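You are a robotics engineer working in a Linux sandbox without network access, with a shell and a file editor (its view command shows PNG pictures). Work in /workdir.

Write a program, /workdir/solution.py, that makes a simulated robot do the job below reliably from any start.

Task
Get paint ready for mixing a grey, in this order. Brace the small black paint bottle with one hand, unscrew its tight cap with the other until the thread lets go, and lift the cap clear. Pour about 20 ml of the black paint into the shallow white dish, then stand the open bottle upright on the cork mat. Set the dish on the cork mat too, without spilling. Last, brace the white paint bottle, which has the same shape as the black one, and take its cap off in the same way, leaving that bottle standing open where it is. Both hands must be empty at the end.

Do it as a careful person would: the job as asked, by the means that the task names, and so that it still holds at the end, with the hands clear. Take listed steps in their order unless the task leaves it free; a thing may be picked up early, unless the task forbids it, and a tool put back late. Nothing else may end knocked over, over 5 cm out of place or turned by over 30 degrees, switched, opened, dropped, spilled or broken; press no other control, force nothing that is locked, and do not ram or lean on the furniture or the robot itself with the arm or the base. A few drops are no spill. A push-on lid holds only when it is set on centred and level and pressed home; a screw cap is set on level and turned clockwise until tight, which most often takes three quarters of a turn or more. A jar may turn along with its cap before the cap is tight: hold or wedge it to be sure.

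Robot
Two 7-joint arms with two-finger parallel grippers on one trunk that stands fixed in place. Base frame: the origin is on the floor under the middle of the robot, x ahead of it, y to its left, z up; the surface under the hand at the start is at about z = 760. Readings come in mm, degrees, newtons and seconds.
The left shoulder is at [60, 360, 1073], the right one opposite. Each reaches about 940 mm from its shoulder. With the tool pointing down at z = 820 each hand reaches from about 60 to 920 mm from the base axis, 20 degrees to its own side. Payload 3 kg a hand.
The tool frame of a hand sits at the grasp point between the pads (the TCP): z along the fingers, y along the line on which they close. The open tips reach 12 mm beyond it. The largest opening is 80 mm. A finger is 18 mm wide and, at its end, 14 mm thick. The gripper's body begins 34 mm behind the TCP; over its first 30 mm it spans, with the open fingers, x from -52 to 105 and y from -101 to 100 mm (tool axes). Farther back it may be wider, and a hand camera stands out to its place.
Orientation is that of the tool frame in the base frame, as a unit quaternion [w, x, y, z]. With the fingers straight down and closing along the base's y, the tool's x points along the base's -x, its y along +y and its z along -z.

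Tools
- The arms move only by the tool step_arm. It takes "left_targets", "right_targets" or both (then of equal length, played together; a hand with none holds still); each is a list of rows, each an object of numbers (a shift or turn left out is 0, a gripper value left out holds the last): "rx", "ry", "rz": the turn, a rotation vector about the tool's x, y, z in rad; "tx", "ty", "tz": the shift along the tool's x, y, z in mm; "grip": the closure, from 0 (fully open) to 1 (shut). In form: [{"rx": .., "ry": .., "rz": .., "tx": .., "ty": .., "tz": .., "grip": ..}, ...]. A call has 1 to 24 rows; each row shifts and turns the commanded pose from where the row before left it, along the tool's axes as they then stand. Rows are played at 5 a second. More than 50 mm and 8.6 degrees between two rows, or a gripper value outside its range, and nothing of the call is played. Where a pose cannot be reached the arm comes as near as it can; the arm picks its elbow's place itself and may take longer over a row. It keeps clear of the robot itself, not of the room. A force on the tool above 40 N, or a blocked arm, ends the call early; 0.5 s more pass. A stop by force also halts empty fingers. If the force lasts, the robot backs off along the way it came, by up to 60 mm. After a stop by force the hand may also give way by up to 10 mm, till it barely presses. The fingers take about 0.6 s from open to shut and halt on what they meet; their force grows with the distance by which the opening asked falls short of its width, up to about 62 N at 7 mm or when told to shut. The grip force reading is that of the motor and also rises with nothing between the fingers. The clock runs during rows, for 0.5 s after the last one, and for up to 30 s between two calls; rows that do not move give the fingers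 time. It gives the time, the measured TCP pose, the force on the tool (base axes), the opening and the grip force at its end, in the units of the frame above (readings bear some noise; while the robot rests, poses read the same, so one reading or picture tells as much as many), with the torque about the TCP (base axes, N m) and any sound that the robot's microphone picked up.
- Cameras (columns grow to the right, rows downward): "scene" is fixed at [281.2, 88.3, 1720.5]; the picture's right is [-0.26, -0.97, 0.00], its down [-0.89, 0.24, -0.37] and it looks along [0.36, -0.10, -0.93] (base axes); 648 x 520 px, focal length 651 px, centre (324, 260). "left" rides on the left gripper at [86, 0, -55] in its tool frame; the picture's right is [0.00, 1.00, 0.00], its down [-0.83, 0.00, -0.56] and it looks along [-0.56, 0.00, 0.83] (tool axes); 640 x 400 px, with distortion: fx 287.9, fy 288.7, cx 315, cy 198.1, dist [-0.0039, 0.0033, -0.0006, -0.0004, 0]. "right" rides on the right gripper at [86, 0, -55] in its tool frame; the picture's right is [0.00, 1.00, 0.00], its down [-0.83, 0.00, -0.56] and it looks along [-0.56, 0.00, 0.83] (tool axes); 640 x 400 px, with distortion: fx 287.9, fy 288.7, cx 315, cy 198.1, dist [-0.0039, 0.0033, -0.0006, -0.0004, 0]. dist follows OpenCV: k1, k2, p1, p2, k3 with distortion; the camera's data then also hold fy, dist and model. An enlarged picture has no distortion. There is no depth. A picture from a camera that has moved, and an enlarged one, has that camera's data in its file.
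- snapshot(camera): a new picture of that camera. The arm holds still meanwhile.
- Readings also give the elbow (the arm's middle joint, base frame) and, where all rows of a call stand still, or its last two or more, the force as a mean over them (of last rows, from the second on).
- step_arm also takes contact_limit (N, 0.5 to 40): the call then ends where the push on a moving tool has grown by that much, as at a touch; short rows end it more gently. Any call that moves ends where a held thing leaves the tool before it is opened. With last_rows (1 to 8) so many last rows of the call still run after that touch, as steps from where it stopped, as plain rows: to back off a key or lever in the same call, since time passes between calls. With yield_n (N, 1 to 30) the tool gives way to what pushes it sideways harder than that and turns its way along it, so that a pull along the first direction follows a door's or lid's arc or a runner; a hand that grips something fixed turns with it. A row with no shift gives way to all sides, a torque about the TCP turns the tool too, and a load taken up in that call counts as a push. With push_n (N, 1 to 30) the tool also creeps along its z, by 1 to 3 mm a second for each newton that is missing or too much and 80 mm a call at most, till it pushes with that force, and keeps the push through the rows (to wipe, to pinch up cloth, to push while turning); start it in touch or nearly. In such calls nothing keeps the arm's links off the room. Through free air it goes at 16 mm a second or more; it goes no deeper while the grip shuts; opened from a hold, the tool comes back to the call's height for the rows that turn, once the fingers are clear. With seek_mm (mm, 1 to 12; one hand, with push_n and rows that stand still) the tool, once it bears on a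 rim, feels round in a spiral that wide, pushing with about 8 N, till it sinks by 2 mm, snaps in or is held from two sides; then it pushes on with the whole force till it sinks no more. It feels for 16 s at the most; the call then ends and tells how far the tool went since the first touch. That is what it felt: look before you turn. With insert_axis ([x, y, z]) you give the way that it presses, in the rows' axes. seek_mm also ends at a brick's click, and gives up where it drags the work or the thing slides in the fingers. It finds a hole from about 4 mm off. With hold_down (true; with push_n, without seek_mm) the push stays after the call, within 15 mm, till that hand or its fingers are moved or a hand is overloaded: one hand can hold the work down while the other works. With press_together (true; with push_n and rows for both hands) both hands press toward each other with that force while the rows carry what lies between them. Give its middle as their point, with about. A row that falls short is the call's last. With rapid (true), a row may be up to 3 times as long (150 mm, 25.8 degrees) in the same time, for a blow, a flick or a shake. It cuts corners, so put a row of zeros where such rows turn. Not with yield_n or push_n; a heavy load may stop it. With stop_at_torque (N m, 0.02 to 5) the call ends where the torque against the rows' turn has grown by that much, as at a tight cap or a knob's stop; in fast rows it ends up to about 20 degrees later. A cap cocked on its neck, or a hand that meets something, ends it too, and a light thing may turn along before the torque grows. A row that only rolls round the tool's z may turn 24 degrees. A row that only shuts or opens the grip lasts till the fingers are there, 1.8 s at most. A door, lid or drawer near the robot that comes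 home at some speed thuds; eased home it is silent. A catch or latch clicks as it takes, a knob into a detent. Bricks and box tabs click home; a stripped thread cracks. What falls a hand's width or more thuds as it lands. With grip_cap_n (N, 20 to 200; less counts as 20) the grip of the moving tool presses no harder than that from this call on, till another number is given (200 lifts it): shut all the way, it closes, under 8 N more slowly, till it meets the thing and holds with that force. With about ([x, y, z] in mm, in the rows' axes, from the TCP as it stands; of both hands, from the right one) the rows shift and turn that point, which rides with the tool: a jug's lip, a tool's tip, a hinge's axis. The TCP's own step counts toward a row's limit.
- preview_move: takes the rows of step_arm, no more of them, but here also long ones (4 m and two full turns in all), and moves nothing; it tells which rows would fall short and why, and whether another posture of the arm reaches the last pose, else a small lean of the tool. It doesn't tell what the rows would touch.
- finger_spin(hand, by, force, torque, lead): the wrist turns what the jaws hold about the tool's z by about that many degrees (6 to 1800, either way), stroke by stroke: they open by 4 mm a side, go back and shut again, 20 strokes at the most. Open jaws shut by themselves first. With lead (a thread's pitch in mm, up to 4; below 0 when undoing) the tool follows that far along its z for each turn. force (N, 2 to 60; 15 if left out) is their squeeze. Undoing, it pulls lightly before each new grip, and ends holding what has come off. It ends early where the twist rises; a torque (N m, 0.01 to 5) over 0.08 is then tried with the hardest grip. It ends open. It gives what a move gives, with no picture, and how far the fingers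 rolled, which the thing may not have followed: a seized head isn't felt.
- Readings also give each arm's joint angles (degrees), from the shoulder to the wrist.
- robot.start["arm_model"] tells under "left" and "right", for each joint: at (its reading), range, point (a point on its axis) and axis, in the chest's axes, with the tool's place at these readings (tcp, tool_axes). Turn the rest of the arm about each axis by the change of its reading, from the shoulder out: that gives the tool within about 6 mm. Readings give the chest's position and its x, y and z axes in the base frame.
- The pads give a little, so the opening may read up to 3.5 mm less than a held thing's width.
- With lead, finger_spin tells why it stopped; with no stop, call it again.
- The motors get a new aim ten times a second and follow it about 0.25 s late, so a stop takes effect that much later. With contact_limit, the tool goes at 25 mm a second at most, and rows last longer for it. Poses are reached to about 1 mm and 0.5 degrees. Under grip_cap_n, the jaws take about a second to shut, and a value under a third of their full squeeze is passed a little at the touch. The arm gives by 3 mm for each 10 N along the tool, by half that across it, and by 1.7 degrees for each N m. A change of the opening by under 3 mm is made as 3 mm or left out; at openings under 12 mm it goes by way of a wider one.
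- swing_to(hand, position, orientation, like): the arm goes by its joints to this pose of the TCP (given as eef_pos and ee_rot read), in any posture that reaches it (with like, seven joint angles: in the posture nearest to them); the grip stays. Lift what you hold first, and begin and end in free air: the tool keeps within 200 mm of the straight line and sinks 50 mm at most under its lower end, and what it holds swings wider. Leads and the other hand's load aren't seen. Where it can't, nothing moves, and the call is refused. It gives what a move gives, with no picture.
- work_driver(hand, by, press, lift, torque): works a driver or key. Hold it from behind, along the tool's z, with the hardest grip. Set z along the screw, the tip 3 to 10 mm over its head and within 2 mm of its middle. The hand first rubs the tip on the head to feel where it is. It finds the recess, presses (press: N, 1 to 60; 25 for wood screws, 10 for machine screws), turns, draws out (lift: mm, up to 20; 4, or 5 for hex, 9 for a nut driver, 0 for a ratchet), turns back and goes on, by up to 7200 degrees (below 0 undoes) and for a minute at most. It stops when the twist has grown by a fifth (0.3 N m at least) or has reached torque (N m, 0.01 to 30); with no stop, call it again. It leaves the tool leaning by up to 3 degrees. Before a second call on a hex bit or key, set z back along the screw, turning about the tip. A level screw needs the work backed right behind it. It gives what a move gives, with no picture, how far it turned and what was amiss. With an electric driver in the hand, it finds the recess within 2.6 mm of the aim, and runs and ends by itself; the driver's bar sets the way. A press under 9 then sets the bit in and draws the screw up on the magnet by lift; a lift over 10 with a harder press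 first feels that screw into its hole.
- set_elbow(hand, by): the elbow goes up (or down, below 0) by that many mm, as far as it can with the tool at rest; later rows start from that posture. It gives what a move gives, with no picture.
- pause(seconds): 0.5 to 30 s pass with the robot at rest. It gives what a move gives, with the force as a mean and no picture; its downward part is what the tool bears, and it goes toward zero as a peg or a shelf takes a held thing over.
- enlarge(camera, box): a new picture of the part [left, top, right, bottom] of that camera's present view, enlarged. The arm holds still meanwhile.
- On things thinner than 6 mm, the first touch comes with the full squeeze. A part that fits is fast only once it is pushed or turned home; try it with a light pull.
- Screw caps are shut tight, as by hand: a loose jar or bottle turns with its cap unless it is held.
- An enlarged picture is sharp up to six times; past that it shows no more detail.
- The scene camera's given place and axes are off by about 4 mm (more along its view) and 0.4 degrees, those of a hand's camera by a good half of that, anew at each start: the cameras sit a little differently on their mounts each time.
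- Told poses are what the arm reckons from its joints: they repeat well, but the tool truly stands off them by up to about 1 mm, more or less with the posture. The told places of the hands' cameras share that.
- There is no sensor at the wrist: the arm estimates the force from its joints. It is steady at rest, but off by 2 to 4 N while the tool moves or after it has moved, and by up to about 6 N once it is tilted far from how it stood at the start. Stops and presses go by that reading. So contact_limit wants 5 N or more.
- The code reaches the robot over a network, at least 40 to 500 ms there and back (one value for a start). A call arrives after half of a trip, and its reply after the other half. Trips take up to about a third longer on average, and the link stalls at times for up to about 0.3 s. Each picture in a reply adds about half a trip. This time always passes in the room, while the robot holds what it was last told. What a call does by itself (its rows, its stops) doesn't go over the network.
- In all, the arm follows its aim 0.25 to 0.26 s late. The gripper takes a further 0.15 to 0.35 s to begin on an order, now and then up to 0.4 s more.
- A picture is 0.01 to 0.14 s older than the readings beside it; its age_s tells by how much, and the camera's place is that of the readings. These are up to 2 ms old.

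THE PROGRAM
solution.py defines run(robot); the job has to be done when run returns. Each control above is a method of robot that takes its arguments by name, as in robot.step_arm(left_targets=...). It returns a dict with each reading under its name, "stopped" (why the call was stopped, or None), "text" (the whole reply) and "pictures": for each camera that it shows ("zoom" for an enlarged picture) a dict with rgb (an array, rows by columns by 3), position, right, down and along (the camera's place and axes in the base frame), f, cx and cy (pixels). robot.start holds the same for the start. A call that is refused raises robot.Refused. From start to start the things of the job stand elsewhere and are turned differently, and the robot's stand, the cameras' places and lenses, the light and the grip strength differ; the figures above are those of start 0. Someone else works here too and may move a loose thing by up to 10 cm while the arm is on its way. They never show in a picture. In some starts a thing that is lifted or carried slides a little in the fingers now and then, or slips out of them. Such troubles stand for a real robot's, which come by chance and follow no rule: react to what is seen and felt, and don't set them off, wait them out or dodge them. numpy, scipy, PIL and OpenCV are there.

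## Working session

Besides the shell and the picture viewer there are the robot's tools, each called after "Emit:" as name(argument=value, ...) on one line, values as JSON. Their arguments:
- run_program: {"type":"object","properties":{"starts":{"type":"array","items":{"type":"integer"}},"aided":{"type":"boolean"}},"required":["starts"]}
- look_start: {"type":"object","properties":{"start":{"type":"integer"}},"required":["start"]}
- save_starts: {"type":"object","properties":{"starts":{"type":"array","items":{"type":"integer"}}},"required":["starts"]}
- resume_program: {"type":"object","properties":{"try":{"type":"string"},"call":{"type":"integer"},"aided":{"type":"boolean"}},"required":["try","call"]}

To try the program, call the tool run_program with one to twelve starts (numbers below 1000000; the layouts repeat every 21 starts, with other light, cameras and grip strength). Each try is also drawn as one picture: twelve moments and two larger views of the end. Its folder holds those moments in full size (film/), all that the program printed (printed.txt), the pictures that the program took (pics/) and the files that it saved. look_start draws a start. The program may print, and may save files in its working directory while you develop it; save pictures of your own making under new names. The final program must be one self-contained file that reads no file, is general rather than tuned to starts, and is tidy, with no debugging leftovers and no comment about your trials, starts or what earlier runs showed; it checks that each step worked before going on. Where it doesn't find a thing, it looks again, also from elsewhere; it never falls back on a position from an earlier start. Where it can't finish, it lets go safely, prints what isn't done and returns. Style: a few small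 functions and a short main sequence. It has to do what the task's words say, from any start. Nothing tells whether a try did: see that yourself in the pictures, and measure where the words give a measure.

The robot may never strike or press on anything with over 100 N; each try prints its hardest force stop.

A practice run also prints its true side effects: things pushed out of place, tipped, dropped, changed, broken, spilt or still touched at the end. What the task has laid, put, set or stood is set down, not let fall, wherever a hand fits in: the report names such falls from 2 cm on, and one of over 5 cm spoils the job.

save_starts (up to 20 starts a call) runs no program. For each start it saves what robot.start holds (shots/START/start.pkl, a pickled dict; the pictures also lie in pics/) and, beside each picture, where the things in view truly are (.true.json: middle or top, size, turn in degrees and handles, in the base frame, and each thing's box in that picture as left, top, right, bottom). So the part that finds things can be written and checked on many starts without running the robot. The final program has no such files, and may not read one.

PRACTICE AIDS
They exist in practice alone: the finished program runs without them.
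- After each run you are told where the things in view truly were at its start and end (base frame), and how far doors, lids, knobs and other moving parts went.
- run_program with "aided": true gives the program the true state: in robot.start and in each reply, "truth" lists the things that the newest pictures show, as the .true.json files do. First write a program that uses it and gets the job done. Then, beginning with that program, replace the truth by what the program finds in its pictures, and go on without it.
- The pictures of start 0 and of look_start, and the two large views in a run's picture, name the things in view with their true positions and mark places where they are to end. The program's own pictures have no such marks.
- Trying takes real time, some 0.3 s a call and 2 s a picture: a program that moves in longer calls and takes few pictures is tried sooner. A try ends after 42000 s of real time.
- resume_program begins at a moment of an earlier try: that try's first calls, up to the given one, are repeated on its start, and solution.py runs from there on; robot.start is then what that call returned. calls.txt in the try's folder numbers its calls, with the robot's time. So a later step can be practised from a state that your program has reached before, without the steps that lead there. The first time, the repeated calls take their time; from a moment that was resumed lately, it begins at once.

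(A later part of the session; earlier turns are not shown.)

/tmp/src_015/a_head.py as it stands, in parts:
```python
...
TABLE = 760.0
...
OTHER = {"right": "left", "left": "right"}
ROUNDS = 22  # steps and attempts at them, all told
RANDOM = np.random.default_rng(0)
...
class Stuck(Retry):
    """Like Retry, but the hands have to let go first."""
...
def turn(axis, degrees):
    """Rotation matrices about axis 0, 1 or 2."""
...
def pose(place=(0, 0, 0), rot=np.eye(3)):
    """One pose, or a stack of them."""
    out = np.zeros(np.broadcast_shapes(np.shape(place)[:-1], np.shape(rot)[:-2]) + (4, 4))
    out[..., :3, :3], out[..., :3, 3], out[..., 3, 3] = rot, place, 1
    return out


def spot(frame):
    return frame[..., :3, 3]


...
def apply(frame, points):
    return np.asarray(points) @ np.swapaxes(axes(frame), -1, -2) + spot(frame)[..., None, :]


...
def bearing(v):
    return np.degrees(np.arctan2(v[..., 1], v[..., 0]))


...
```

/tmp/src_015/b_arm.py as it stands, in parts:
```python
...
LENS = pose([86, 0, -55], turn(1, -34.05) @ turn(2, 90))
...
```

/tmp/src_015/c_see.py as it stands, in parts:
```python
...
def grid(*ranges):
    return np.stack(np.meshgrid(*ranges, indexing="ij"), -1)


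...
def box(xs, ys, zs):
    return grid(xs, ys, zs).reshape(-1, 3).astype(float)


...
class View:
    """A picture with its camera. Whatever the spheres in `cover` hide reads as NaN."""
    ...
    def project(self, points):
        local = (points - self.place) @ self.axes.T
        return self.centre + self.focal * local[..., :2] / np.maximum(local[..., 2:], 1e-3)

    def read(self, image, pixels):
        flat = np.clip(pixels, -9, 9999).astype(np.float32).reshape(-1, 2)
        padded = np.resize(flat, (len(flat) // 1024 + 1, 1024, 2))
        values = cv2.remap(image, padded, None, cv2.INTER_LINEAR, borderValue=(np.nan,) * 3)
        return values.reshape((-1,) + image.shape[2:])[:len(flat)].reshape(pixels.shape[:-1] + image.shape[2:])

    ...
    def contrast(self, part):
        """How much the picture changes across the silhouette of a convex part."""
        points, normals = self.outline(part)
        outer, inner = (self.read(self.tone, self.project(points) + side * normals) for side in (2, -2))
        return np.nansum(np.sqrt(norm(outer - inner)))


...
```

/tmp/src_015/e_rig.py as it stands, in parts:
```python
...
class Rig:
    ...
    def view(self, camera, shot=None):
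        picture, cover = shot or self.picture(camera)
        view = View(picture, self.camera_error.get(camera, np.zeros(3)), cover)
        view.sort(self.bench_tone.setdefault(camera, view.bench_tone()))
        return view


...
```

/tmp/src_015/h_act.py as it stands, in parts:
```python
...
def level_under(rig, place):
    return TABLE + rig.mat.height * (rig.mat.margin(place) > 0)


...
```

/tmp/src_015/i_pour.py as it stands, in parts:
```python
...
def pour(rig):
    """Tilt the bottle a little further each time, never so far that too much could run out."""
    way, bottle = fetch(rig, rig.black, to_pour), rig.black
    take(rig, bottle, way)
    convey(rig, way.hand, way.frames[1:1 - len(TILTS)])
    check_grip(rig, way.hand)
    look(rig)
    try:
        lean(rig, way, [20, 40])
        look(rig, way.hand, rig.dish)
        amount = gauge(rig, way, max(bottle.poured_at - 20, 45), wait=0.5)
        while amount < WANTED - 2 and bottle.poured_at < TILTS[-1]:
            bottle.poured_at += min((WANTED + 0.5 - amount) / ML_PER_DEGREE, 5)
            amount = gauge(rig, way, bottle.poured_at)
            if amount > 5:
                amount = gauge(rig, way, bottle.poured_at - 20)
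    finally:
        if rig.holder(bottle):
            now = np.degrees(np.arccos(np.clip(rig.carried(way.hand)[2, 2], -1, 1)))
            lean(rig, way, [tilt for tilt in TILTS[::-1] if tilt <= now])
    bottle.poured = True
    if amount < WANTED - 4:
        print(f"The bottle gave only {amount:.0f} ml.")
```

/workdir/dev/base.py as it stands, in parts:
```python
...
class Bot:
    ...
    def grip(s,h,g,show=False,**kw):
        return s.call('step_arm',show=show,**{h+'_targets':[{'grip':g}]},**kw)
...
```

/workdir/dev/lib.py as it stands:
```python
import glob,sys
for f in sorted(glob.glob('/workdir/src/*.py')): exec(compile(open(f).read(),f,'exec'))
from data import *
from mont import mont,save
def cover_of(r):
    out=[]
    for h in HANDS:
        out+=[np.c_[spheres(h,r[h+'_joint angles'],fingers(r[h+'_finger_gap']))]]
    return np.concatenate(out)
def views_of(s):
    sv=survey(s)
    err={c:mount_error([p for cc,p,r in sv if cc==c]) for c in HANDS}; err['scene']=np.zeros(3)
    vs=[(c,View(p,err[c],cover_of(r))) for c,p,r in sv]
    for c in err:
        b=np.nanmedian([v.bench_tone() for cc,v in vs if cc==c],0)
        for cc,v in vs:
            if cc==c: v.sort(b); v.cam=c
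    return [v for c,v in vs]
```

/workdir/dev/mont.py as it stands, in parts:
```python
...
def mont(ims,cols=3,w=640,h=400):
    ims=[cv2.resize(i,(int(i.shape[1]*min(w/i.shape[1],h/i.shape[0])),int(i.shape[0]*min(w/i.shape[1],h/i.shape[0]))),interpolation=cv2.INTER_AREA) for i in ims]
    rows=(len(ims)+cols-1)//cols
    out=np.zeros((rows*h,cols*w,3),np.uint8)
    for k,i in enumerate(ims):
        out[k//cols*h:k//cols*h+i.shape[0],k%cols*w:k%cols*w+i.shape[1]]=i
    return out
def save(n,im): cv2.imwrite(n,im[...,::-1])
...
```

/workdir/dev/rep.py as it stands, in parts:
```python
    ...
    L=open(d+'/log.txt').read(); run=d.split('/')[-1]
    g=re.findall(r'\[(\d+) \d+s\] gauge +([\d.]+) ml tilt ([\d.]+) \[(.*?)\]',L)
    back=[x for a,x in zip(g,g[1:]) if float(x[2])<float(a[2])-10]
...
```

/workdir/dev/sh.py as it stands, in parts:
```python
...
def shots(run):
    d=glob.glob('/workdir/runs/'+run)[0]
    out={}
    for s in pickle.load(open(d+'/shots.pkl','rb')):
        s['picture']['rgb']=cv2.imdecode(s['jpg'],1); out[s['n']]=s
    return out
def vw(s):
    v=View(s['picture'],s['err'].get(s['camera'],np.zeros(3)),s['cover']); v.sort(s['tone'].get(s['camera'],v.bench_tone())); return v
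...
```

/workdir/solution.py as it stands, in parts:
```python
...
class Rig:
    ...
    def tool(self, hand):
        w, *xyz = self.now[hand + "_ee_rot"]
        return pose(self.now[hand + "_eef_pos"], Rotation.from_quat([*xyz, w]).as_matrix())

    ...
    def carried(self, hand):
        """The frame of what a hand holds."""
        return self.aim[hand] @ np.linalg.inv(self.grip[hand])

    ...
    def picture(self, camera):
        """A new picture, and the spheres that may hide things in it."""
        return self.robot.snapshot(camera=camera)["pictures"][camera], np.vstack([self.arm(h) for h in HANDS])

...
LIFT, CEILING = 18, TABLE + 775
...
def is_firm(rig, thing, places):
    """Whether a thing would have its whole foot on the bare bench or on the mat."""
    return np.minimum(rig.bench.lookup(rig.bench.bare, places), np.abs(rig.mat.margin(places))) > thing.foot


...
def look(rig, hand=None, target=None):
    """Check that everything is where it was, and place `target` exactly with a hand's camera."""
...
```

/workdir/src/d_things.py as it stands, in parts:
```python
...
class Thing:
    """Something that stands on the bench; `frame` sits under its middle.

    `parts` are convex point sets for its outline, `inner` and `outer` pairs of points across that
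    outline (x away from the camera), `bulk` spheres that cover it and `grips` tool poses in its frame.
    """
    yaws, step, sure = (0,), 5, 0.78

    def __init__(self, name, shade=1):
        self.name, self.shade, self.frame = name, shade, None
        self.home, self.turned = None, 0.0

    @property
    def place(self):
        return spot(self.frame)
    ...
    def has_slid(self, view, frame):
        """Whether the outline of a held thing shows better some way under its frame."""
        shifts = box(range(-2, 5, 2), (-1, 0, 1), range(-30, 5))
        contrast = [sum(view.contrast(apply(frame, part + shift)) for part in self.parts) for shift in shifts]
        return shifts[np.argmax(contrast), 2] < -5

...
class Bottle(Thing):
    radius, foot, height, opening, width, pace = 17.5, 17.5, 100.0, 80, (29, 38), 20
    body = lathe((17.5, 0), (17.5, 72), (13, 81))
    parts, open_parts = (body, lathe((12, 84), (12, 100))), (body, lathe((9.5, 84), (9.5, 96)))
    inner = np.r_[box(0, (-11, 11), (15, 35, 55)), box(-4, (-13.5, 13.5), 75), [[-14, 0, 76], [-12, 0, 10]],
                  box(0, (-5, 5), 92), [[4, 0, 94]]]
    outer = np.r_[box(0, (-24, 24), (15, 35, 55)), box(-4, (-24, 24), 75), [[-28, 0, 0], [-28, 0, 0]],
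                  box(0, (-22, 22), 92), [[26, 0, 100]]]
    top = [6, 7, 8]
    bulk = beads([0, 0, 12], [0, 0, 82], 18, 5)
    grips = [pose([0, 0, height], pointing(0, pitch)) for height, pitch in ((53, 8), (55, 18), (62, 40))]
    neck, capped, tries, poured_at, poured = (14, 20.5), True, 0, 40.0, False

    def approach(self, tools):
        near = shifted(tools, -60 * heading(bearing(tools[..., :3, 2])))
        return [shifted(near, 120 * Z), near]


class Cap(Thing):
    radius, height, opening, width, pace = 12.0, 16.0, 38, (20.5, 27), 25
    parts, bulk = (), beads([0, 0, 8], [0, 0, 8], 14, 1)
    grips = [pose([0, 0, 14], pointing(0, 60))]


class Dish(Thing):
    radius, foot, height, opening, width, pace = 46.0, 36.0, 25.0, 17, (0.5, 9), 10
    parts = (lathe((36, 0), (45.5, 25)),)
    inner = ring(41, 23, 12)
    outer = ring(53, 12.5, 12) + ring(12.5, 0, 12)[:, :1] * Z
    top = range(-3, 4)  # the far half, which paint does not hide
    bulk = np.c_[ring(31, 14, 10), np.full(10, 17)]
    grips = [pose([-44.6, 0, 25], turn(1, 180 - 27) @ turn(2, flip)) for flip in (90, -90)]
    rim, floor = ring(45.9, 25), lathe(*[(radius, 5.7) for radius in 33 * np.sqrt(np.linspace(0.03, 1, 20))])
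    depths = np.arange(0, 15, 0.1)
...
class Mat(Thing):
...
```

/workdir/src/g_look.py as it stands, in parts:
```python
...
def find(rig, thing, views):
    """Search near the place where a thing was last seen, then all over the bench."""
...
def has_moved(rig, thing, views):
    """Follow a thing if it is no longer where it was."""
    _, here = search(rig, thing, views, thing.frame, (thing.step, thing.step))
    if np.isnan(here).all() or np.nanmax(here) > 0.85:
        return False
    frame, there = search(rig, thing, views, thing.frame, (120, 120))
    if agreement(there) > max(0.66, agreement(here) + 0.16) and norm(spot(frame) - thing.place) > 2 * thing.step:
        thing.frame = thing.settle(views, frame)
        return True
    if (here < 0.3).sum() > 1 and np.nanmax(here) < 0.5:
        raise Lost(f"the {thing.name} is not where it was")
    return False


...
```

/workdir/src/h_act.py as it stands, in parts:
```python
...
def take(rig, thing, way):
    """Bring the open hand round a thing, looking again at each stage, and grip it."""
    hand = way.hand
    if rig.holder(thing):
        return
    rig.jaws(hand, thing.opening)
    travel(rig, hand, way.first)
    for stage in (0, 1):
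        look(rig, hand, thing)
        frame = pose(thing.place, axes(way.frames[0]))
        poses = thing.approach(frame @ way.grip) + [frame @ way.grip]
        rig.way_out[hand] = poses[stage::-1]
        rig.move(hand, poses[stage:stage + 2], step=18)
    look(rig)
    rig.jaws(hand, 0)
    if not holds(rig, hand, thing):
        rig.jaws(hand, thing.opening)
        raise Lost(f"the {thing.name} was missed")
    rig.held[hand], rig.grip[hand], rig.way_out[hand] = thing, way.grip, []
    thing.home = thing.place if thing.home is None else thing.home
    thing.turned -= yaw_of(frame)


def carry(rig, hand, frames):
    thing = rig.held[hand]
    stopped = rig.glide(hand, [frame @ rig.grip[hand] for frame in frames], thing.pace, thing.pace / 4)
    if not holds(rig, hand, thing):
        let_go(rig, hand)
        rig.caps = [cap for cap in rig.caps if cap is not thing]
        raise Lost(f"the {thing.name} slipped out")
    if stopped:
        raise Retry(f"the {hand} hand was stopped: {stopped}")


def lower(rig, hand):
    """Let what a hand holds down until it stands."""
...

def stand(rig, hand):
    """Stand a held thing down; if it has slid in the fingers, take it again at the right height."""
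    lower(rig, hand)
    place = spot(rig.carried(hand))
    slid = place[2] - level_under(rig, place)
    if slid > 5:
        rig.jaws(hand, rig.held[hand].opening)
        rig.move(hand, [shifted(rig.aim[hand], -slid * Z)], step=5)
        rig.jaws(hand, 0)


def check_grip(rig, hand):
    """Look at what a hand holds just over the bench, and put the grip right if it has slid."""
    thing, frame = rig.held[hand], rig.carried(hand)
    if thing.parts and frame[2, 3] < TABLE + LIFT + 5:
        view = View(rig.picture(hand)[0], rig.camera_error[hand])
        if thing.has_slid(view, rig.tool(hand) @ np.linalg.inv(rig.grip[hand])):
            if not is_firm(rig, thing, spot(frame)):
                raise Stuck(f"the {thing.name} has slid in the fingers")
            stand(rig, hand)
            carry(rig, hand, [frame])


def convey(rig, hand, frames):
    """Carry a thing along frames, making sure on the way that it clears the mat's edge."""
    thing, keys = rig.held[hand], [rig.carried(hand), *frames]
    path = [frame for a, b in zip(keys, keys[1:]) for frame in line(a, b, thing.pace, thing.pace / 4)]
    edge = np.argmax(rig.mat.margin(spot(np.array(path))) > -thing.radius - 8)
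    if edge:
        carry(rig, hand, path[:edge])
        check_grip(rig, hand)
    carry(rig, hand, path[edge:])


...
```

```bash
cd /workdir; sed -i 's/agreement(here) + 0.16)/agreement(here) + 0.3)/' src/g_look.py; cd dev; cat t16.py | head -30; cat > t20.py <<'E'
"""Best slide per picture of a held thing."""
from sh import *
import re,collections
def best(th,view,frame):
    shifts = box(range(-2, 5, 2), (-1, 0, 1), range(-30, 5))
    c = np.array([sum(view.contrast(apply(frame, part + shift)) for part in th.parts) for shift in shifts])
    return shifts[c.argmax(),2], c[shifts[:,2]<-5].max()/c[shifts[:,2]>=-5].max()
for d in sorted(glob.glob('/workdir/runs/01[57]*'))[int(sys.argv[1])::2]:
    run=d.split('/')[-1]; S=shots(run); L=open(d+'/log.txt').read(); o=[]
    for n in [int(x) for x in re.findall(r'\[(\d+) \d+s\] gauge',L)]:
        s=S[n]; h=s['camera']; th=Bottle('b',-1); th.parts=th.open_parts
        v=View(s['picture'],s['err'][h]); tool=pose(s['picture']['position'],np.array([s['picture'][k] for k in('right','down','along')]).T)@np.linalg.inv(LENS)
        o.append(best(th,v,s['aim'][h]@np.linalg.inv(s['grip'][h])))
    o=np.array(o); print(run,o[:,0].astype(int).tolist(),'%.2f'%o[:,1].max())
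E
export OMP_NUM_THREADS=1; (python t20.py 0 & python t20.py 1; wait)
```

```text
from sh import *
THINGS['black bottle'].parts=Bottle.open_parts
save('/tmp/m.png',mont([draw(shots(r)[n],True,r) for r,n in eval(sys.argv[1])],3,480,300))
015_start54 [-5, -5, -2, -4, -4, -4, -4, -3, -4, -4, -4, -10, -6, -5, -5, -7] 1.02
015_start56 [-3, -3, -3, -1, -4, -2, -2, -2, -2, -1, -1, -3, 0, -4, -4, -4] 0.96
015_start59 [-2, -2, -5, -2, -1, -1, -5, -5, -5, -3, -4, -5, -5, -4, -2, -4] 1.00
015_start61 [0, -2, -1, -1, 0, -1, 1, 1, 1, 1, 2, 1, 3, 1] 0.94
017_start63 [-1, -1, -1, -1, -1, -2, -2, -3, -2, -3, 0, -2, -3, -2] 0.94
017_start65 [-15, -15, -15, -14, -13, -12, -6, -12, -13, -17, -13, -14, -13, -14, -13, -13] 1.23
017_start67 [-2, -2, -4, -3, -1, -3, -3, -2, -2, -3, -1, -1, -1, -3] 0.86
017_start70 [-3, -3, -2, -3, -2, -5, -4, -4, -5, -4, -4, -6, -4, 2, -5, 2, -5, -4] 1.01
017_start72 [-1, -1, -1, 3, -1, -1, -1, 1, 2, 1, 0, -2, -1, 1, 0, 1] 0.93
017_start74 [-4, -2, -3, -3, -3, -3, -3, -4, -3, -3, -2, -3, -1, -2, -3, -4] 0.94
015_start48 [-14, -14, -7, -5, -6, -5, -4, -6, -9, -11, -11, -11, -11, -6] 1.07
015_start55 [-2, -2, -7, -7, -7, -7, -7, -6, -3, -1, -3, -6, -5, -4] 1.08
015_start57 [-3, -2, -3, -2, -2, -3, -2, -2, -2, -3, -3, -3, -1, -2, -2] 0.93
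015_start60 [-6, -6, -1, -6, -5, -5, -4, -4, 0, -6, 1, -21, -2, -1] 1.02
015_start62 [-3, -3, -3, -4, -3, -2, -3, -3, -3, -9, -2, -3, -4, -4] 1.00
017_start64 [-1, -1, 0, 0, -1, 0, -2, -2, -1, -2, 0, 0, 0, -1, -1, -1] 0.89
017_start66 [-1, -5, -1, -1, -1, -1, -1, 0, -3, -2, -3, 0, 1, 0, -1, 0] 0.99
017_start68 [-3, -3, -4, -4, -3, -3, -6, -3, -6, -3, -5, -5, -5, -3] 1.05
017_start71 [-1, -1, -2, -2, -1, -2, -2, -4, -2, 0, -2, -3, -2, 1, -2, -2] 0.96
017_start73 [-1, -8, -10, -8, -3, -3, -2, -2, -2, -2, -2, -1, -1, -1, -1, 0] 1.02
017_start79 [-2, -1, -3, -2, -1, -5, -4, -1, 0, -2, -10, 0, -3, 0, -1, 1] 1.04
```

```bash
cd /workdir/dev; export OMP_NUM_THREADS=1; python t16.py "[('017_start65',n) for n in (115,121,127,129,159)]+[('015_start48',int(n)) for n in '$(grep gauge ../runs/015_start48/log.txt | sed -n '1p;11p' | cut -d' ' -f1 | tr -d '[' | tr '\n' ' ')'.split()]+[('017_start64',int(n)) for n in '$(grep gauge ../runs/017_start64/log.txt | sed -n '1p;11p' | cut -d' ' -f1 | tr -d '[' | tr '\n' ' ')'.split()]" 2>&1 | tail -3
```

```text
    save('/tmp/m.png',mont([draw(shots(r)[n],True,r) for r,n in eval(sys.argv[1])],3,480,300))
                                 ~~~~~~~~^^^
KeyError: 115
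```

View /tmp/m.png

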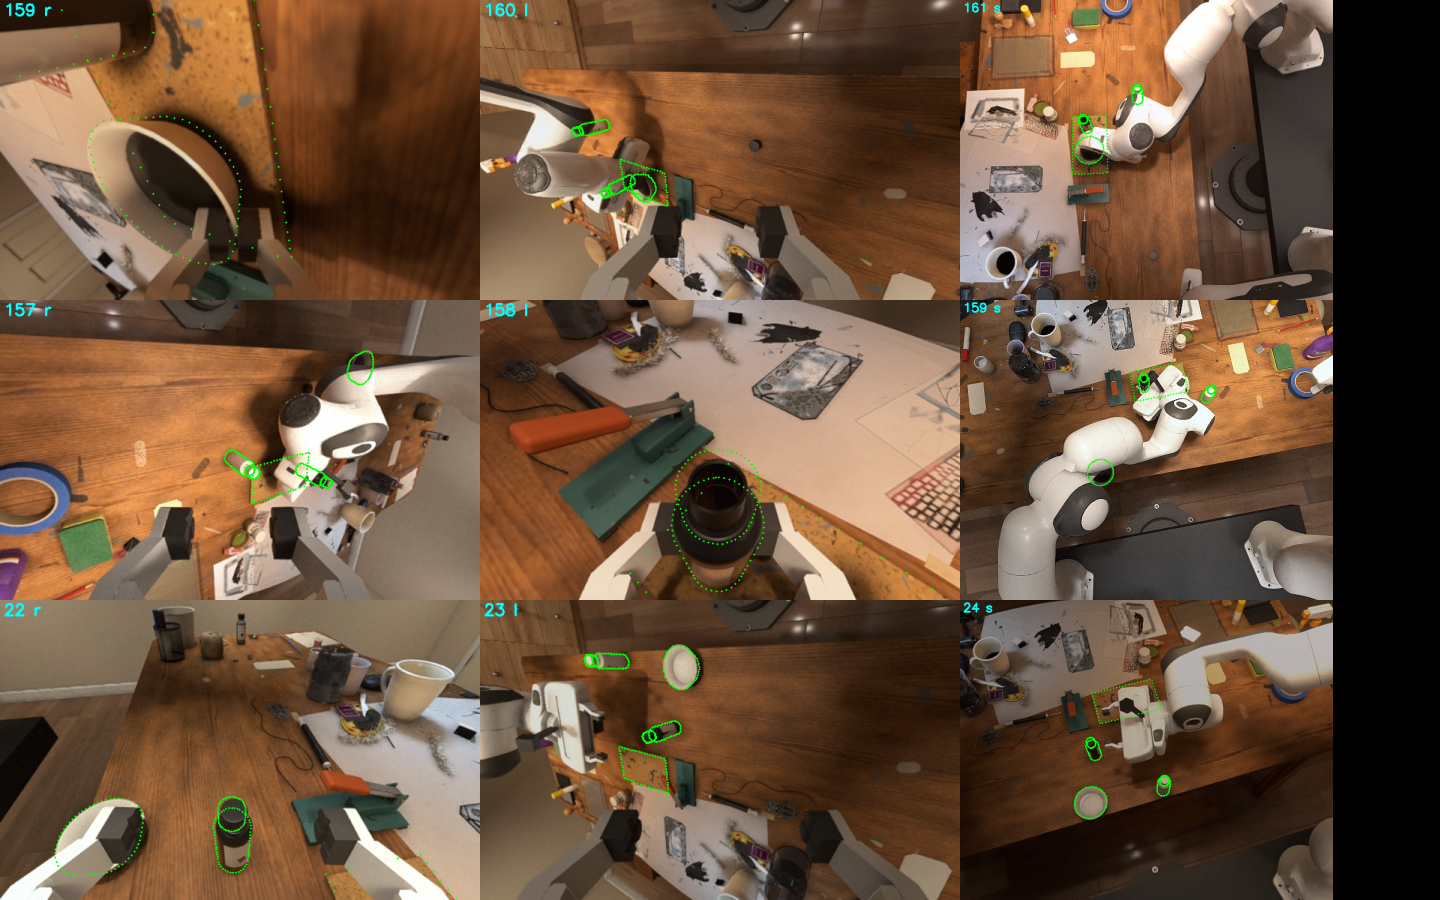

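```bash
cd /workdir/dev; export OMP_NUM_THREADS=1; python t16.py "[('017_start65',n) for n in (114,120,124,129,159)]+[('015_start48',int(n)) for n in '$(grep gauge ../runs/015_start48/log.txt | sed -n '1p;11p' | cut -d' ' -f1 | tr -d '[' | tr '\n' ' ')'.split()]+[('017_start64',int(n)) for n in '$(grep gauge ../runs/017_start64/log.txt | sed -n '1p;11p' | cut -d' ' -f1 | tr -d '[' | tr '\n' ' ')'.split()]" 2>&1 | tail -3; grep -v "swing_to\|\] plan \| look " ../runs/017_start65/log.txt | sed 's/ q \[[^]]*\]//' | cut -c1-150 | grep -A40 "21.0. ml\|20.9. ml" | tail -38 | head -32
```

```text
[179 306s]    step_arm r 13   [612.5, -162.5, 832.0] F [-1.4, -0.6, -1.2] gap 33.6  
[181 309s]    step_arm r 13 {'contact_limit': 6}  [612.5, -162.7, 815.2] F [-0.6, -1.5, 0.0] gap 33.6 stopped in row 12 (right hand): the force on the
[181 309s] lower   cpu 0.0
[181 309s] stand   cpu 0.0
[182 310s]    step_arm r 1   [611.2, -164.4, 832.4] F [0.0, -1.3, -2.5] gap 33.6  
[182 310s] check_grip   cpu 0.1
[183 311s]    step_arm r 5   [679.2, -198.1, 832.8] F [-0.3, -1.3, -2.0] gap 33.6  
[187 314s]    step_arm r 9 {'contact_limit': 6}  [679.3, -197.5, 823.1] F [0.1, -1.5, 0.3] gap 33.6 stopped in row 8 (right hand): the force on the to
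[187 314s] lower   cpu 0.0
[188 316s]    step_arm r 3  0.0 [679.3, -197.6, 823.1] F [0.3, -1.6, 0.5] gap 80.0  
[188 316s] let_go   cpu 0.0
[190 320s]    step_arm r 9   [636.2, -156.1, 942.6] F [1.2, -1.6, -1.2] gap 80.0  
[196 329s]    step_arm l 3  0.7875 [470.7, 432.9, 1116.4] F [0.3, 0.8, -0.5] gap 17.2  
[202 336s]    step_arm l 6   [333.9, -162.0, 824.6] F [0.4, -0.7, 0.9] gap 17.2  
[206 338s]    step_arm l 4   [354.5, -157.2, 785.4] F [-0.5, -0.4, 0.7] gap 17.2  
[210 340s]    step_arm l 3  1.0 [354.5, -157.0, 785.6] F [0.1, 0.2, 1.2] gap 4.0  
[210 340s] take dish   cpu 0.3
[211 346s]    step_arm l 24   [532.6, -134.1, 802.4] F [-1.1, 0.4, -0.2] gap 4.0  
[212 346s] check_grip   cpu 0.1
[213 349s]    step_arm l 13   [649.4, -111.2, 802.9] F [-1.3, -0.7, -0.6] gap 4.0  
[217 352s]    step_arm l 9 {'contact_limit': 6}  [648.5, -111.8, 794.5] F [-0.5, -0.1, 0.9] gap 4.0 stopped in row 7 (left hand): the force on the too
[217 352s] lower   cpu 0.0
[218 353s]    step_arm l 3  0.7875 [649.6, -111.5, 794.4] F [-0.6, 0.1, 0.4] gap 16.8  
[218 353s] let_go   cpu 0.0
[219 356s]    step_arm l 8   [630.4, -118.9, 924.0] F [-0.6, -0.1, 0.6] gap 16.8  
[226 362s] plan_uncapping white bottle ('left pitch 8 cost 664 [[578.0, -272.0, 760.0, -10.0]]', 'right pitch 60 cost 1539 [[578.0, -272.0, 844.0, 160
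[227 366s]    step_arm l 3  0.0 [470.5, 433.5, 1116.0] F [0.6, -0.1, -0.3] gap 79.6  
[235 377s]    step_arm l 8   [519.6, -262.2, 812.4] F [-0.4, 0.1, 0.3] gap 79.6  
[239 379s]    step_arm l 5   [577.5, -272.4, 813.4] F [-1.7, 1.2, 0.0] gap 79.6  
[243 382s]    step_arm l 3  1.0 [577.6, -272.2, 813.3] F [-1.4, 0.8, 0.1] gap 33.2  
[243 382s] take white bottle   cpu 0.5
[244 384s]    step_arm r 3  0.525 [470.9, -433.5, 1116.1] F [0.8, 0.0, 0.7] gap 38.4  
```

View /tmp/m.png

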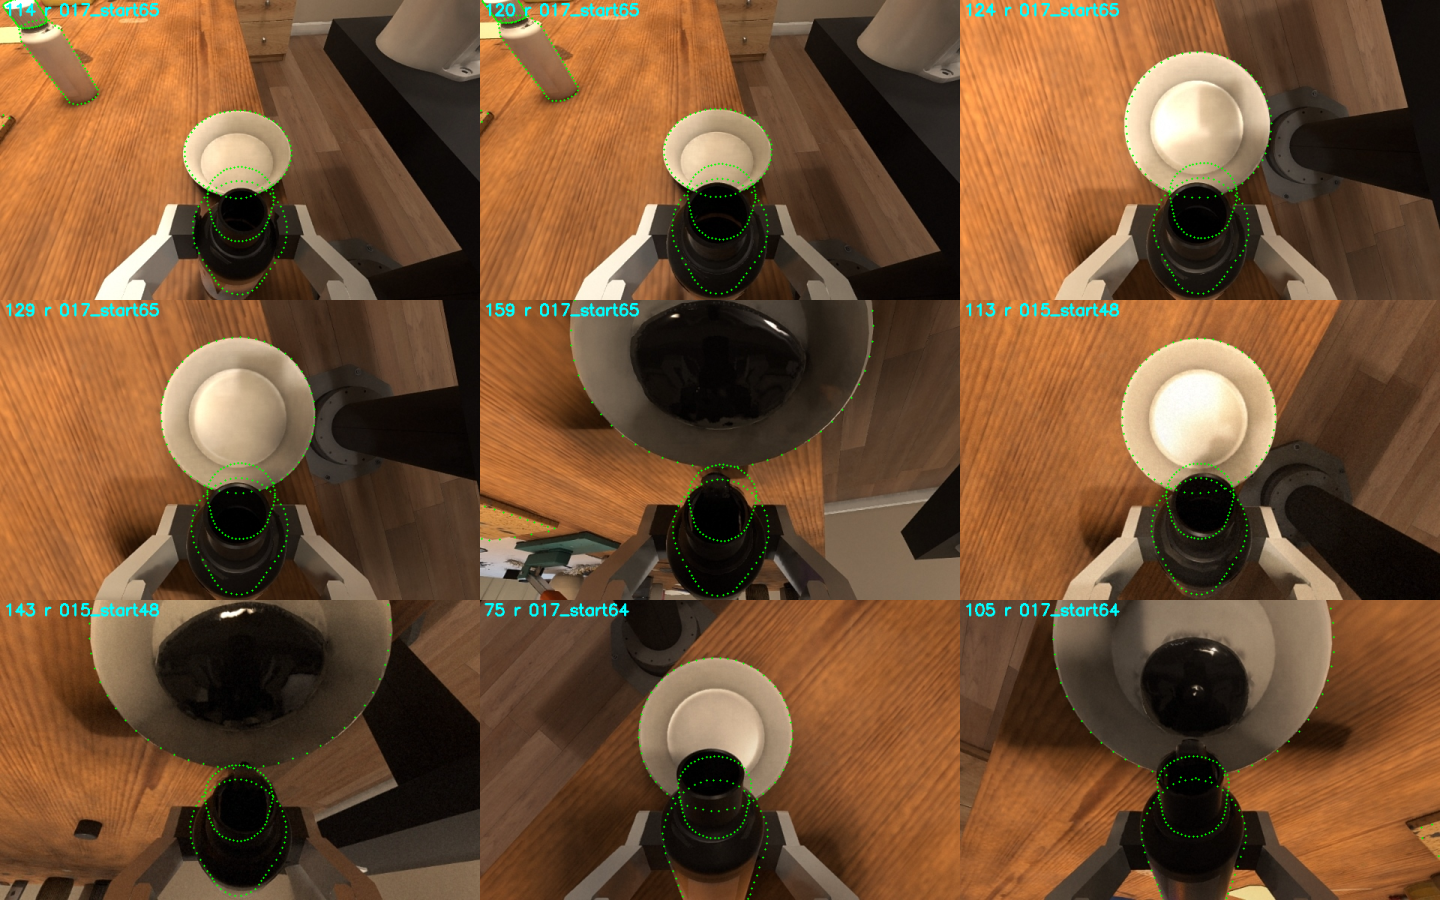

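```bash
cd /workdir; python - <<'E'
def sub(path, old, new, n=1):
    s=open(path).read(); assert s.count(old)==n,(path,old,s.count(old)); open(path,'w').write(s.replace(old,new))
s=open('src/h_act.py').read()
a=s.index('def stand(rig'); b=s.index('def convey(rig')
s=s[:a]+'''def stand(rig, hand):
    """Stand a held thing down; if it touches early, it has slid and must be taken anew."""
    lower(rig, hand)
    place = spot(rig.carried(hand))
    if place[2] > level_under(rig, place) + 5:
        raise Stuck(f"the {rig.held[hand].name} has slid in the fingers")


def check_grip(rig, hand):
    """Look at what a hand holds just over the bench, and feel for the bench if it seems to have slid."""
    thing, frame = rig.held[hand], rig.carried(hand)
    if thing.parts and frame[2, 3] < TABLE + LIFT + 5:
        view = View(rig.picture(hand)[0], rig.camera_error[hand])
        if thing.has_slid(view, rig.tool(hand) @ np.linalg.inv(rig.grip[hand])):
            if not is_firm(rig, thing, spot(frame)):
                raise Stuck(f"the {thing.name} seems to have slid in the fingers")
            stand(rig, hand)
            carry(rig, hand, [frame])


'''+s[b:]
open('src/h_act.py','w').write(s)
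sub('src/h_act.py','thing.pace, thing.pace / 4)','*thing.pace)',2)
sub('src/d_things.py','80, (29, 38), 20','80, (29, 38), (12, 5)')
sub('src/d_things.py','(20.5, 27), 25','(20.5, 27), (25, 6)')
sub('src/d_things.py','(0.5, 9), 10','(0.5, 9), (10, 2.5)')
sub('src/d_things.py','''grips` tool poses in its frame.
''','''grips` tool poses in its frame.
    `opening` is that of the jaws round it, `width` what they read on it, `pace` the mm and degrees of a row.
''')
sub('src/a_head.py','ROUNDS = 22','ROUNDS = 30')
sub('src/i_pour.py','''    check_grip(rig, way.hand)
    look(rig)
''','''    look(rig)
    check_grip(rig, way.hand)
''')
E
grep -n "def release" -A14 src/h_act.py; bash mk.sh; cat dev/fault.py >> solution.py
```

```text
93:def release(rig):
94-    """Stand down whatever the hands hold, and draw them back."""
95-    for thing in sorted(filter(None, rig.held.values()), key=lambda thing: not isinstance(thing, Cap)):
96-        hand = rig.holder(thing)
97-        rest(rig)
98-        if isinstance(thing, Cap) or not is_firm(rig, thing, spot(rig.carried(hand))):
99-            set_down(rig, thing, to_side)
100-        else:
101-            lower(rig, hand)
102-            let_go(rig, hand)
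103-    rest(rig)
104-
105-
106-def fetch(rig, thing, errand):
107-    """A way to run an errand, after making room for it or changing hands if need be."""
1355 solution.py
```

```bash
cd /workdir/dev; export OMP_NUM_THREADS=1; python - <<'E'
from sh import *
import types
S=shots('017_start70'); ns=[n for n in S if n>178]
rig=types.SimpleNamespace(mat=Mat('m'),dish=Dish('d'),black=Bottle('b',-1),white=Bottle('w'))
for i in range(0,len(ns)-5,18):
    vs=[vw(S[n]) for n in ns[i:i+6]]; f=S[ns[0]]['frames']; o=[]
    for prior in (True,False):
        for th,n in ((rig.mat,'cork mat'),(rig.dish,'dish'),(rig.black,'black bottle'),(rig.white,'white bottle')):
            th.frame=f[n] if prior else None
            if n=='black bottle': th.parts=th.open_parts
            try: find(rig,th,vs); o.append(str(th.place.round().astype(int).tolist()))
            except Retry: o.append('LOST'); th.frame=f[n]
    print(*o)
E
```

```text
[746, -86, 760] [745, -59, 768] [751, -148, 768] [456, -261, 760] [746, -85, 760] [745, -59, 768] [751, -148, 768] [456, -262, 760]
[746, -85, 760] [744, -59, 768] [751, -148, 768] [456, -261, 760] [746, -86, 760] [744, -59, 768] [751, -148, 768] [456, -262, 760]
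[746, -86, 760] [744, -59, 768] [751, -148, 768] [456, -261, 760] [746, -86, 760] [744, -59, 768] [751, -148, 768] [456, -261, 760]
[746, -85, 760] [744, -59, 768] [751, -148, 768] [456, -262, 760] [746, -85, 760] [744, -59, 768] [751, -148, 768] [456, -261, 760]
[746, -86, 760] [744, -59, 768] [750, -148, 768] [456, -261, 760] [746, -86, 760] [744, -59, 768] [751, -148, 768] [456, -262, 760]
[746, -86, 760] [744, -59, 768] [751, -148, 768] [456, -261, 760] [746, -86, 760] [744, -59, 768] [751, -148, 768] [456, -262, 760]
```

Emit:
run_program(starts=[9,6,8])

```text
start 9: the program ran to its end; ended at 799 s after 410 calls; force stops 0; side effects: none; picture: runs/018_start9/film.png
truly, at the start (base frame, mm): black paint bottle middle [504.0, 248.0, 808.0], turned -84.0 degrees; paint dish middle [506.0, -113.0, 773.0], turned 21.0 degrees; cork piercing mat top [795.0, -135.0, 768.0], turned 90.0 degrees; white paint bottle middle [720.0, -289.0, 808.0], turned 39.0 degrees; lid middle [504.0, 248.0, 852.0], turned -84.0 degrees; lid middle [720.0, -289.0, 852.0], turned 39.0 degrees; cork piercing mat middle [795.0, -135.0, 764.0], turned 90.0 degrees; lid middle [921.0, -237.0, 818.0], turned -120.0 degrees; black lacing cord middle [760.0, 195.0, 761.0]; punch lever middle [793.0, 30.0, 826.0], turned to -0.0 degrees (shut 0.0, open 24.0); medium jar middle [921.0, -237.0, 790.0], turned -120.0 degrees; mask cut-out middle [795.0, 295.0, 761.0], turned -180.0 degrees; blank tag middle [835.0, -450.0, 761.0], turned 90.0 degrees; awl middle [818.0, 158.0, 767.0], turned -93.0 degrees; shallow paint pot middle [957.0, -269.0, 768.0], turned 90.0 degrees; lever punch middle [802.0, 30.0, 782.0], turned 90.0 degrees
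truly, at the end (base frame, mm): black paint bottle middle [788.0, -80.0, 816.0], turned -121.0 degrees; paint dish middle [790.0, -177.0, 781.0], turned 50.0 degrees; cork piercing mat top [795.0, -135.0, 768.0], turned 90.0 degrees; white paint bottle middle [719.0, -289.0, 808.0], turned 44.0 degrees; marker pen cap middle [542.0, 638.0, 877.0], turned 90.0 degrees; marker pen cap middle [527.0, 652.0, 877.0], turned 90.0 degrees; lid middle [551.0, 411.0, 772.0], turned 134.0 degrees; marker pen middle [542.0, 638.0, 827.0], turned 90.0 degrees; marker pen middle [527.0, 652.0, 827.0], turned 90.0 degrees; pen pot middle [550.0, 660.0, 809.0], turned 90.0 degrees; lid middle [595.0, -265.0, 768.0], turned 75.0 degrees; ball of twine middle [680.0, 650.0, 795.0], turned 90.0 degrees
truly, parts that move: punch lever turns from 0 (shut) to 24 (open) degrees: -0 at the start, -0 to -0 on the way, -0 at the end; binder clip handle turns from 0 (shut) to 32 (open) degrees: -0 at the start, -0 to -0 on the way, -0 at the end; punch pin slides from 0 (shut) to 6 (open) mm: -0 at the start, -0 to -0 on the way, -0 at the end; water spray trigger turns from 0 (shut) to 20 (open) degrees: -0 at the start, -0 to -0 on the way, -0 at the end
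Planning anew: the cap slipped out
Planning anew: the black bottle has slid in the fingers
Planning anew: the black bottle has slid in the fingers
Planning anew: the dish slipped out
Planning anew: the white bottle has slid in the fingers
calls 410 time 796.1

start 6: the program ran to its end; ended at 582 s after 396 calls; force stops 0; side effects: none; picture: runs/018_start6/film.png
truly, at the start (base frame, mm): black paint bottle middle [699.0, 405.0, 808.0], turned -90.0 degrees; paint dish middle [511.0, -106.0, 773.0], turned -17.0 degrees; cork piercing mat top [795.0, -35.0, 768.0], turned 90.0 degrees; white paint bottle middle [620.0, -176.0, 808.0], turned -133.0 degrees; lid middle [620.0, -176.0, 852.0], turned -133.0 degrees; lid middle [699.0, 405.0, 852.0], turned -90.0 degrees; punch lever middle [793.0, 130.0, 826.0], turned to -0.0 degrees (shut 0.0, open 24.0); black lacing cord middle [760.0, 296.0, 761.0]; awl middle [817.0, 258.0, 767.0], turned -93.0 degrees; water spray trigger middle [800.0, -589.0, 940.0], turned to -0.0 degrees (shut 0.0, open 20.0); blank tag middle [835.0, -350.0, 761.0], turned 90.0 degrees; lever punch middle [802.0, 130.0, 782.0], turned 90.0 degrees; lid middle [921.0, -136.0, 818.0], turned -120.0 degrees; mask cut-out middle [795.0, 395.0, 761.0], turned -180.0 degrees; cork piercing mat middle [795.0, -35.0, 764.0], turned 90.0 degrees; medium jar middle [921.0, -136.0, 790.0], turned -120.0 degrees
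truly, at the end (base frame, mm): black paint bottle middle [785.0, -92.0, 816.0], turned -128.0 degrees; paint dish middle [790.0, 9.0, 781.0], turned -20.0 degrees; cork piercing mat top [795.0, -35.0, 768.0], turned 90.0 degrees; white paint bottle middle [620.0, -177.0, 808.0], turned -134.0 degrees; marker pen cap middle [542.0, 738.0, 877.0], turned 90.0 degrees; marker pen cap middle [527.0, 752.0, 877.0], turned 90.0 degrees; water spray trigger middle [800.0, -589.0, 940.0], turned to -0.0 degrees (shut 0.0, open 20.0); masking tape middle [690.0, -560.0, 773.0], turned 90.0 degrees; marker pen middle [542.0, 738.0, 827.0], turned 90.0 degrees; lid middle [700.0, -297.0, 768.0], turned 17.0 degrees; marker pen middle [527.0, 752.0, 827.0], turned 90.0 degrees
truly, parts that move: punch lever turns from 0 (shut) to 24 (open) degrees: -0 at the start, -0 to -0 on the way, -0 at the end; water spray trigger turns from 0 (shut) to 20 (open) degrees: -0 at the start, -0 to -0 on the way, -0 at the end; binder clip handle turns from 0 (shut) to 32 (open) degrees: -0 at the start, -0 to -0 on the way, -0 at the end; punch pin slides from 0 (shut) to 6 (open) mm: -0 at the start, -0 to -0 on the way, -0 at the end
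Planning anew: the black bottle has slid in the fingers
Planning anew: the cap slipped out
Planning anew: the black bottle has slid in the fingers
Planning anew: the dish slipped out
Planning anew: the cap slipped out
calls 396 time 580.9

start 8: the program ran to its end; ended at 785 s after 439 calls; force stops 0; side effects: none; picture: runs/018_start8/film.png
truly, at the start (base frame, mm): black paint bottle middle [620.0, 168.0, 808.0], turned 107.0 degrees; paint dish middle [554.0, 23.0, 773.0], turned 140.0 degrees; cork piercing mat top [795.0, -35.0, 768.0], turned 90.0 degrees; white paint bottle middle [699.0, -297.0, 808.0], turned 89.0 degrees; lid middle [620.0, 168.0, 852.0], turned 107.0 degrees; lid middle [699.0, -297.0, 852.0], turned 89.0 degrees; punch lever middle [793.0, 130.0, 826.0], turned to -0.0 degrees (shut 0.0, open 24.0); black lacing cord middle [760.0, 295.0, 761.0]; lever punch middle [802.0, 130.0, 782.0], turned 90.0 degrees; awl middle [818.0, 258.0, 767.0], turned -93.0 degrees; mask cut-out middle [795.0, 395.0, 761.0], turned -180.0 degrees; cork piercing mat middle [795.0, -35.0, 764.0], turned 90.0 degrees
truly, at the end (base frame, mm): black paint bottle middle [792.0, -98.0, 816.0], turned 34.0 degrees; paint dish middle [790.0, -8.0, 781.0], turned 148.0 degrees; cork piercing mat top [795.0, -35.0, 768.0], turned 90.0 degrees; white paint bottle middle [697.0, -296.0, 808.0], turned 86.0 degrees; marker pen cap middle [542.0, 738.0, 877.0], turned 90.0 degrees; marker pen cap middle [527.0, 752.0, 877.0], turned 90.0 degrees; water spray trigger middle [800.0, -589.0, 940.0], turned to -0.0 degrees (shut 0.0, open 20.0); masking tape middle [690.0, -560.0, 773.0], turned 90.0 degrees; marker pen middle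 [542.0, 738.0, 827.0], turned 90.0 degrees; lid middle [567.0, -177.0, 768.0], turned -22.0 degrees; marker pen middle [527.0, 752.0, 827.0], turned 90.0 degrees
truly, parts that move: punch lever turns from 0 (shut) to 24 (open) degrees: -0 at the start, -0 to -0 on the way, -0 at the end; water spray trigger turns from 0 (shut) to 20 (open) degrees: -0 at the start, -0 to -0 on the way, -0 at the end; binder clip handle turns from 0 (shut) to 32 (open) degrees: -0 at the start, -0 to -0 on the way, -0 at the end; punch pin slides from 0 (shut) to 6 (open) mm: -0 at the start, -0 to -0 on the way, -0 at the end
Planning anew: the cap slipped out
Planning anew: the right hand was stopped: it fell short
Planning anew: the black bottle has slid in the fingers
Planning anew: the black bottle has slid in the fingers
Planning anew: the dish slipped out
Planning anew: the white bottle has slid in the fingers
Planning anew: the white bottle moved
calls 439 time 782.9
```

```bash
cd /workdir/dev; export OMP_NUM_THREADS=1; python rep.py 018 | cut -c1-200; cd ..; for r in 9 6 8; do grep " 3  1.0 " runs/018_start$r/log.txt | sed 's/F \[.*\] gap/gap/; s/q \[.*//' | awk '{printf "%s ", $NF} END {print ""}'; done; f=runs/018_start8/log.txt; n=$(grep -n "fell short" $f | cut -d: -f1|head -1); sed -n "$((n-9)),$((n+3))p" $f | cut -c1-260; echo;  n=$(grep -n "white bottle moved" $f | cut -d: -f1|head -1); sed -n "$((n-22)),$((n+3))p" $f | grep -v swing | cut -c1-200
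```

```text
6 11.4@90 23.6@94 | low 830 830 813 775 832 832 822 830 793 813 | stand 1 F 6.9 ['stopped in row 10 (right hand): the held thing left the tool; the comm'] ['Stuck the black bottle has slid in the fing
8 15.0@90 15.8@92 23.9@94 | low 813 776 831 831 833 833 823 831 793 830 830 775 813 | stand 1 F 7.2  ['Lost the cap slipped out', 'Retry the right hand was stopped: it fell short', 'Stuck the black bo
9 9.5@90 19.8@94 | low 813 831 831 832 832 822 830 794 831 831 775 813 822 | stand 1 F 6.2  ['Lost the cap slipped out', 'Stuck the black bottle has slid in the fingers', 'Stuck the black bottle has s
33.7 22.6 22.6 22.6 22.6 0.0 33.7 17.0 33.7 33.7 33.7 34.8 3.0 0.0 4.1 34.0 34.0 33.7 22.6 22.6 22.6 22.6 33.7 
33.8 33.8 33.1 22.3 22.7 22.3 22.7 0.0 34.6 22.7 22.3 22.7 22.3 22.7 22.3 33.8 34.6 4.0 0.0 4.0 33.1 22.7 22.3 22.7 22.3 
33.6 22.7 22.4 22.4 22.7 22.4 22.4 0.0 33.6 25.5 26.3 22.4 22.4 22.7 22.4 33.3 33.3 33.0 33.9 3.9 0.0 4.2 33.9 33.9 33.9 22.4 22.7 22.4 22.4 22.7 22.4 
[128 242s]    step_arm r 8   [620.2, 168.4, 861.6] F [-0.4, -1.9, -1.9] gap 37.5 q [64.0, 50.0, -28.0, 86.0, 67.0, 36.0, 101.0]  
[129 244s]    step_arm r 3  1.0 [620.2, 168.3, 861.4] F [-0.5, -1.7, -1.7] gap 22.4 q [64.0, 50.0, -28.0, 86.0, 67.0, 36.0, 101.0]  
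[130 247s]    step_arm r 8   [620.3, 167.8, 861.5] F [1.7, -0.2, -1.2] gap 22.4 q [46.0, 63.0, -19.0, 53.0, 48.0, 78.0, 63.0]  
[131 249s]    step_arm r 10 {'contact_limit': 9}  [620.7, 168.3, 876.0] F [0.8, -1.0, -2.9] gap 22.4 q [46.0, 62.0, -19.0, 54.0, 47.0, 78.0, 64.0]  
[132 252s]    step_arm r 6   [673.9, 96.7, 897.4] F [-1.4, -1.6, -1.0] gap 22.4 q [48.0, 50.0, -25.0, 75.0, 56.0, 62.0, 76.0]  
[132 252s] unscrew    cpu 0.1
[132 252s] plan cap to_side (224, 'right pitch 60 cost 628 [[678.0, 101.0, 884.0, 110.0], [678.0, 101.0, 884.0, 110.0], [631.0, -25.0, 831.0, 111.0], [585.0, -152.0, 778.0, 113.0], [585.0, -152.0, 760.0, 113.0]]') cpu 0.4
[132 252s] take cap   cpu 0.0
[133 256s]    step_arm r 14   [569.0, -151.4, 792.0] F [-0.3, -2.4, -2.2] gap 22.4 q [43.0, 35.0, -28.0, 119.0, 64.0, 52.0, 38.0]  
[133 256s] RECOVER Retry the right hand was stopped: it fell short
[133 256s] plan cap to_side (535, 'right pitch 60 cost 216 [[569.0, -151.0, 778.0, 110.0], [569.0, -151.0, 778.0, 110.0], [569.0, -164.0, 778.0, 110.0], [569.0, -177.0, 778.0, 111.0], [569.0, -177.0, 760.0, 111.0]]') cpu 0.8
[133 256s] take cap   cpu 0.0
[134 258s]    step_arm r 4   [568.8, -176.9, 791.5] F [-0.9, -0.4, -1.4] gap 22.4 q [41.0, 35.0, -28.0, 120.0, 62.0, 54.0, 36.0]  

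[357 619s]    step_arm r 3  1.0 [698.3, -296.0, 813.2] F [-3.2, -1.6, -2.0] gap 33.9 q [-21.0, 41.0, 18.0, 121.0, 140.0, 60.0, 3.0]  
[357 619s] take white bottle   cpu 0.3
[358 620s]    step_arm r 3   [698.1, -285.6, 830.5] F [-3.1, -3.0, -2.3] gap 33.9 q [-20.0, 39.0, 18.0, 122.0, 137.0, 59.0, 6.0]  
[358 620s] FAULT ('white bottle', True, 0)
[359 622s]    step_arm r 3  0.47625000000000006 [697.7, -284.9, 830.5] F [-2.9, -2.6, -1.5] gap 42.0 q [-20.0, 39.0, 18.0, 122.0, 137.0, 59.0, 5.0]  
[360 624s]    step_arm r 3  1.0 [697.7, -284.9, 830.4] F [-3.0, -2.6, -1.5] gap 33.9 q [-20.0, 39.0, 18.0, 122.0, 137.0, 59.0, 5.0]  
[361 630s]    step_arm r 24   [570.7, -64.6, 830.4] F [-3.3, -2.3, -2.1] gap 33.9 q [-8.0, 41.0, 22.0, 120.0, 96.0, 64.0, 18.0]  
[362 632s]    step_arm r 8   [503.1, -0.7, 830.3] F [-2.3, -2.0, -2.5] gap 33.9 q [-4.0, 40.0, 26.0, 124.0, 94.0, 63.0, 17.0]  
[363 634s]    step_arm r 13 {'contact_limit': 6}  [503.4, -1.0, 830.4] F [-2.3, -2.2, -2.3] gap 33.9 q [-4.0, 40.0, 26.0, 124.0, 94.0, 63.0, 17.0] stopped in row 3 (right hand): the force on the tool 
[363 634s] lower   cpu 0.0
[363 634s] RECOVER Stuck the white bottle has slid in the fingers
[364 635s]    step_arm r 13 {'contact_limit': 6}  [503.5, -1.1, 830.4] F [-2.5, -2.4, -2.1] gap 33.9 q [-4.0, 40.0, 26.0, 124.0, 94.0, 63.0, 17.0] stopped in row 3 (right hand): the force on the tool 
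[364 635s] lower   cpu 0.0
[365 637s]    step_arm r 3  0.0 [503.6, -1.1, 830.4] F [-2.3, -2.2, -2.5] gap 80.1 q [-4.0, 40.0, 26.0, 124.0, 94.0, 63.0, 17.0]  
[365 637s] let_go   cpu 0.0
[366 640s]    step_arm r 9   [508.4, -61.0, 949.9] F [-4.3, -1.0, -2.3] gap 80.1 q [-11.0, 19.0, 26.0, 134.0, 90.0, 71.0, 29.0]  
[368 644s] plan_uncapping white bottle ('left pitch 8 cost 645 [[504.0, -1.0, 760.0, 10.0]]', 'right pitch 60 cost 1557 [[504.0, -1.0, 844.0, 145.0], [504.0, -1.0, 844.0, -125.0], [504.0, -1.0, 874.0,
[369 648s]    step_arm l 3  0.0 [470.8, 433.6, 1116.0] F [-0.8, -1.0, 0.7] gap 80.1 q [-3.0, -11.0, -17.0, 123.0, 19.0, 91.0, -26.0]  
[374 653s] RECOVER Retry the white bottle moved
[376 660s] plan_uncapping white bottle ('right pitch 8 cost 627 [[481.0, -2.0, 760.0, 90.0]]', 'left pitch 60 cost 1627 [[481.0, -2.0, 844.0, -140.0], [481.0, -2.0, 844.0, -80.0], [481.0, -2.0, 874.0,
```

```bash
cd /workdir/dev; export OMP_NUM_THREADS=1; cat > t21.py <<'E'
from sh import *
import re
ims=[]; C=9
for run in sys.argv[1:]:
    L=open('/workdir/runs/'+run+'/log.txt').read(); S=shots(run)
    g=re.findall(r'\[(\d+) \d+s\] gauge +([\d.]+) ml tilt ([\d.]+)',L)[-C:]
    for n,a,t in g:
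        s=S[int(n)]; v=vw(s); P=spot(s['frames']['dish'])
        pts=P+grid(np.linspace(50,-50,170),np.linspace(50,-50,170),[10.])[:,:,0]@turn(2,bearing(P-v.place)).T
        im=np.nan_to_num(v.read(View(s['picture']).rgb,v.project(pts)))
        im=(255*(im/255)**.6).astype(np.uint8).copy(); cv2.putText(im,'%s@%s'%(a[:-1],t),(3,14),0,.5,(0,255,255),1); cv2.putText(im,run[9:],(3,165),0,.5,(0,255,255),1); ims.append(im)
save('/tmp/m.png',mont(ims,C,170,170))
E
python t21.py 017_start70 018_start8 018_start6 017_start65 017_start66 017_start73
```

```text
(no output)
```

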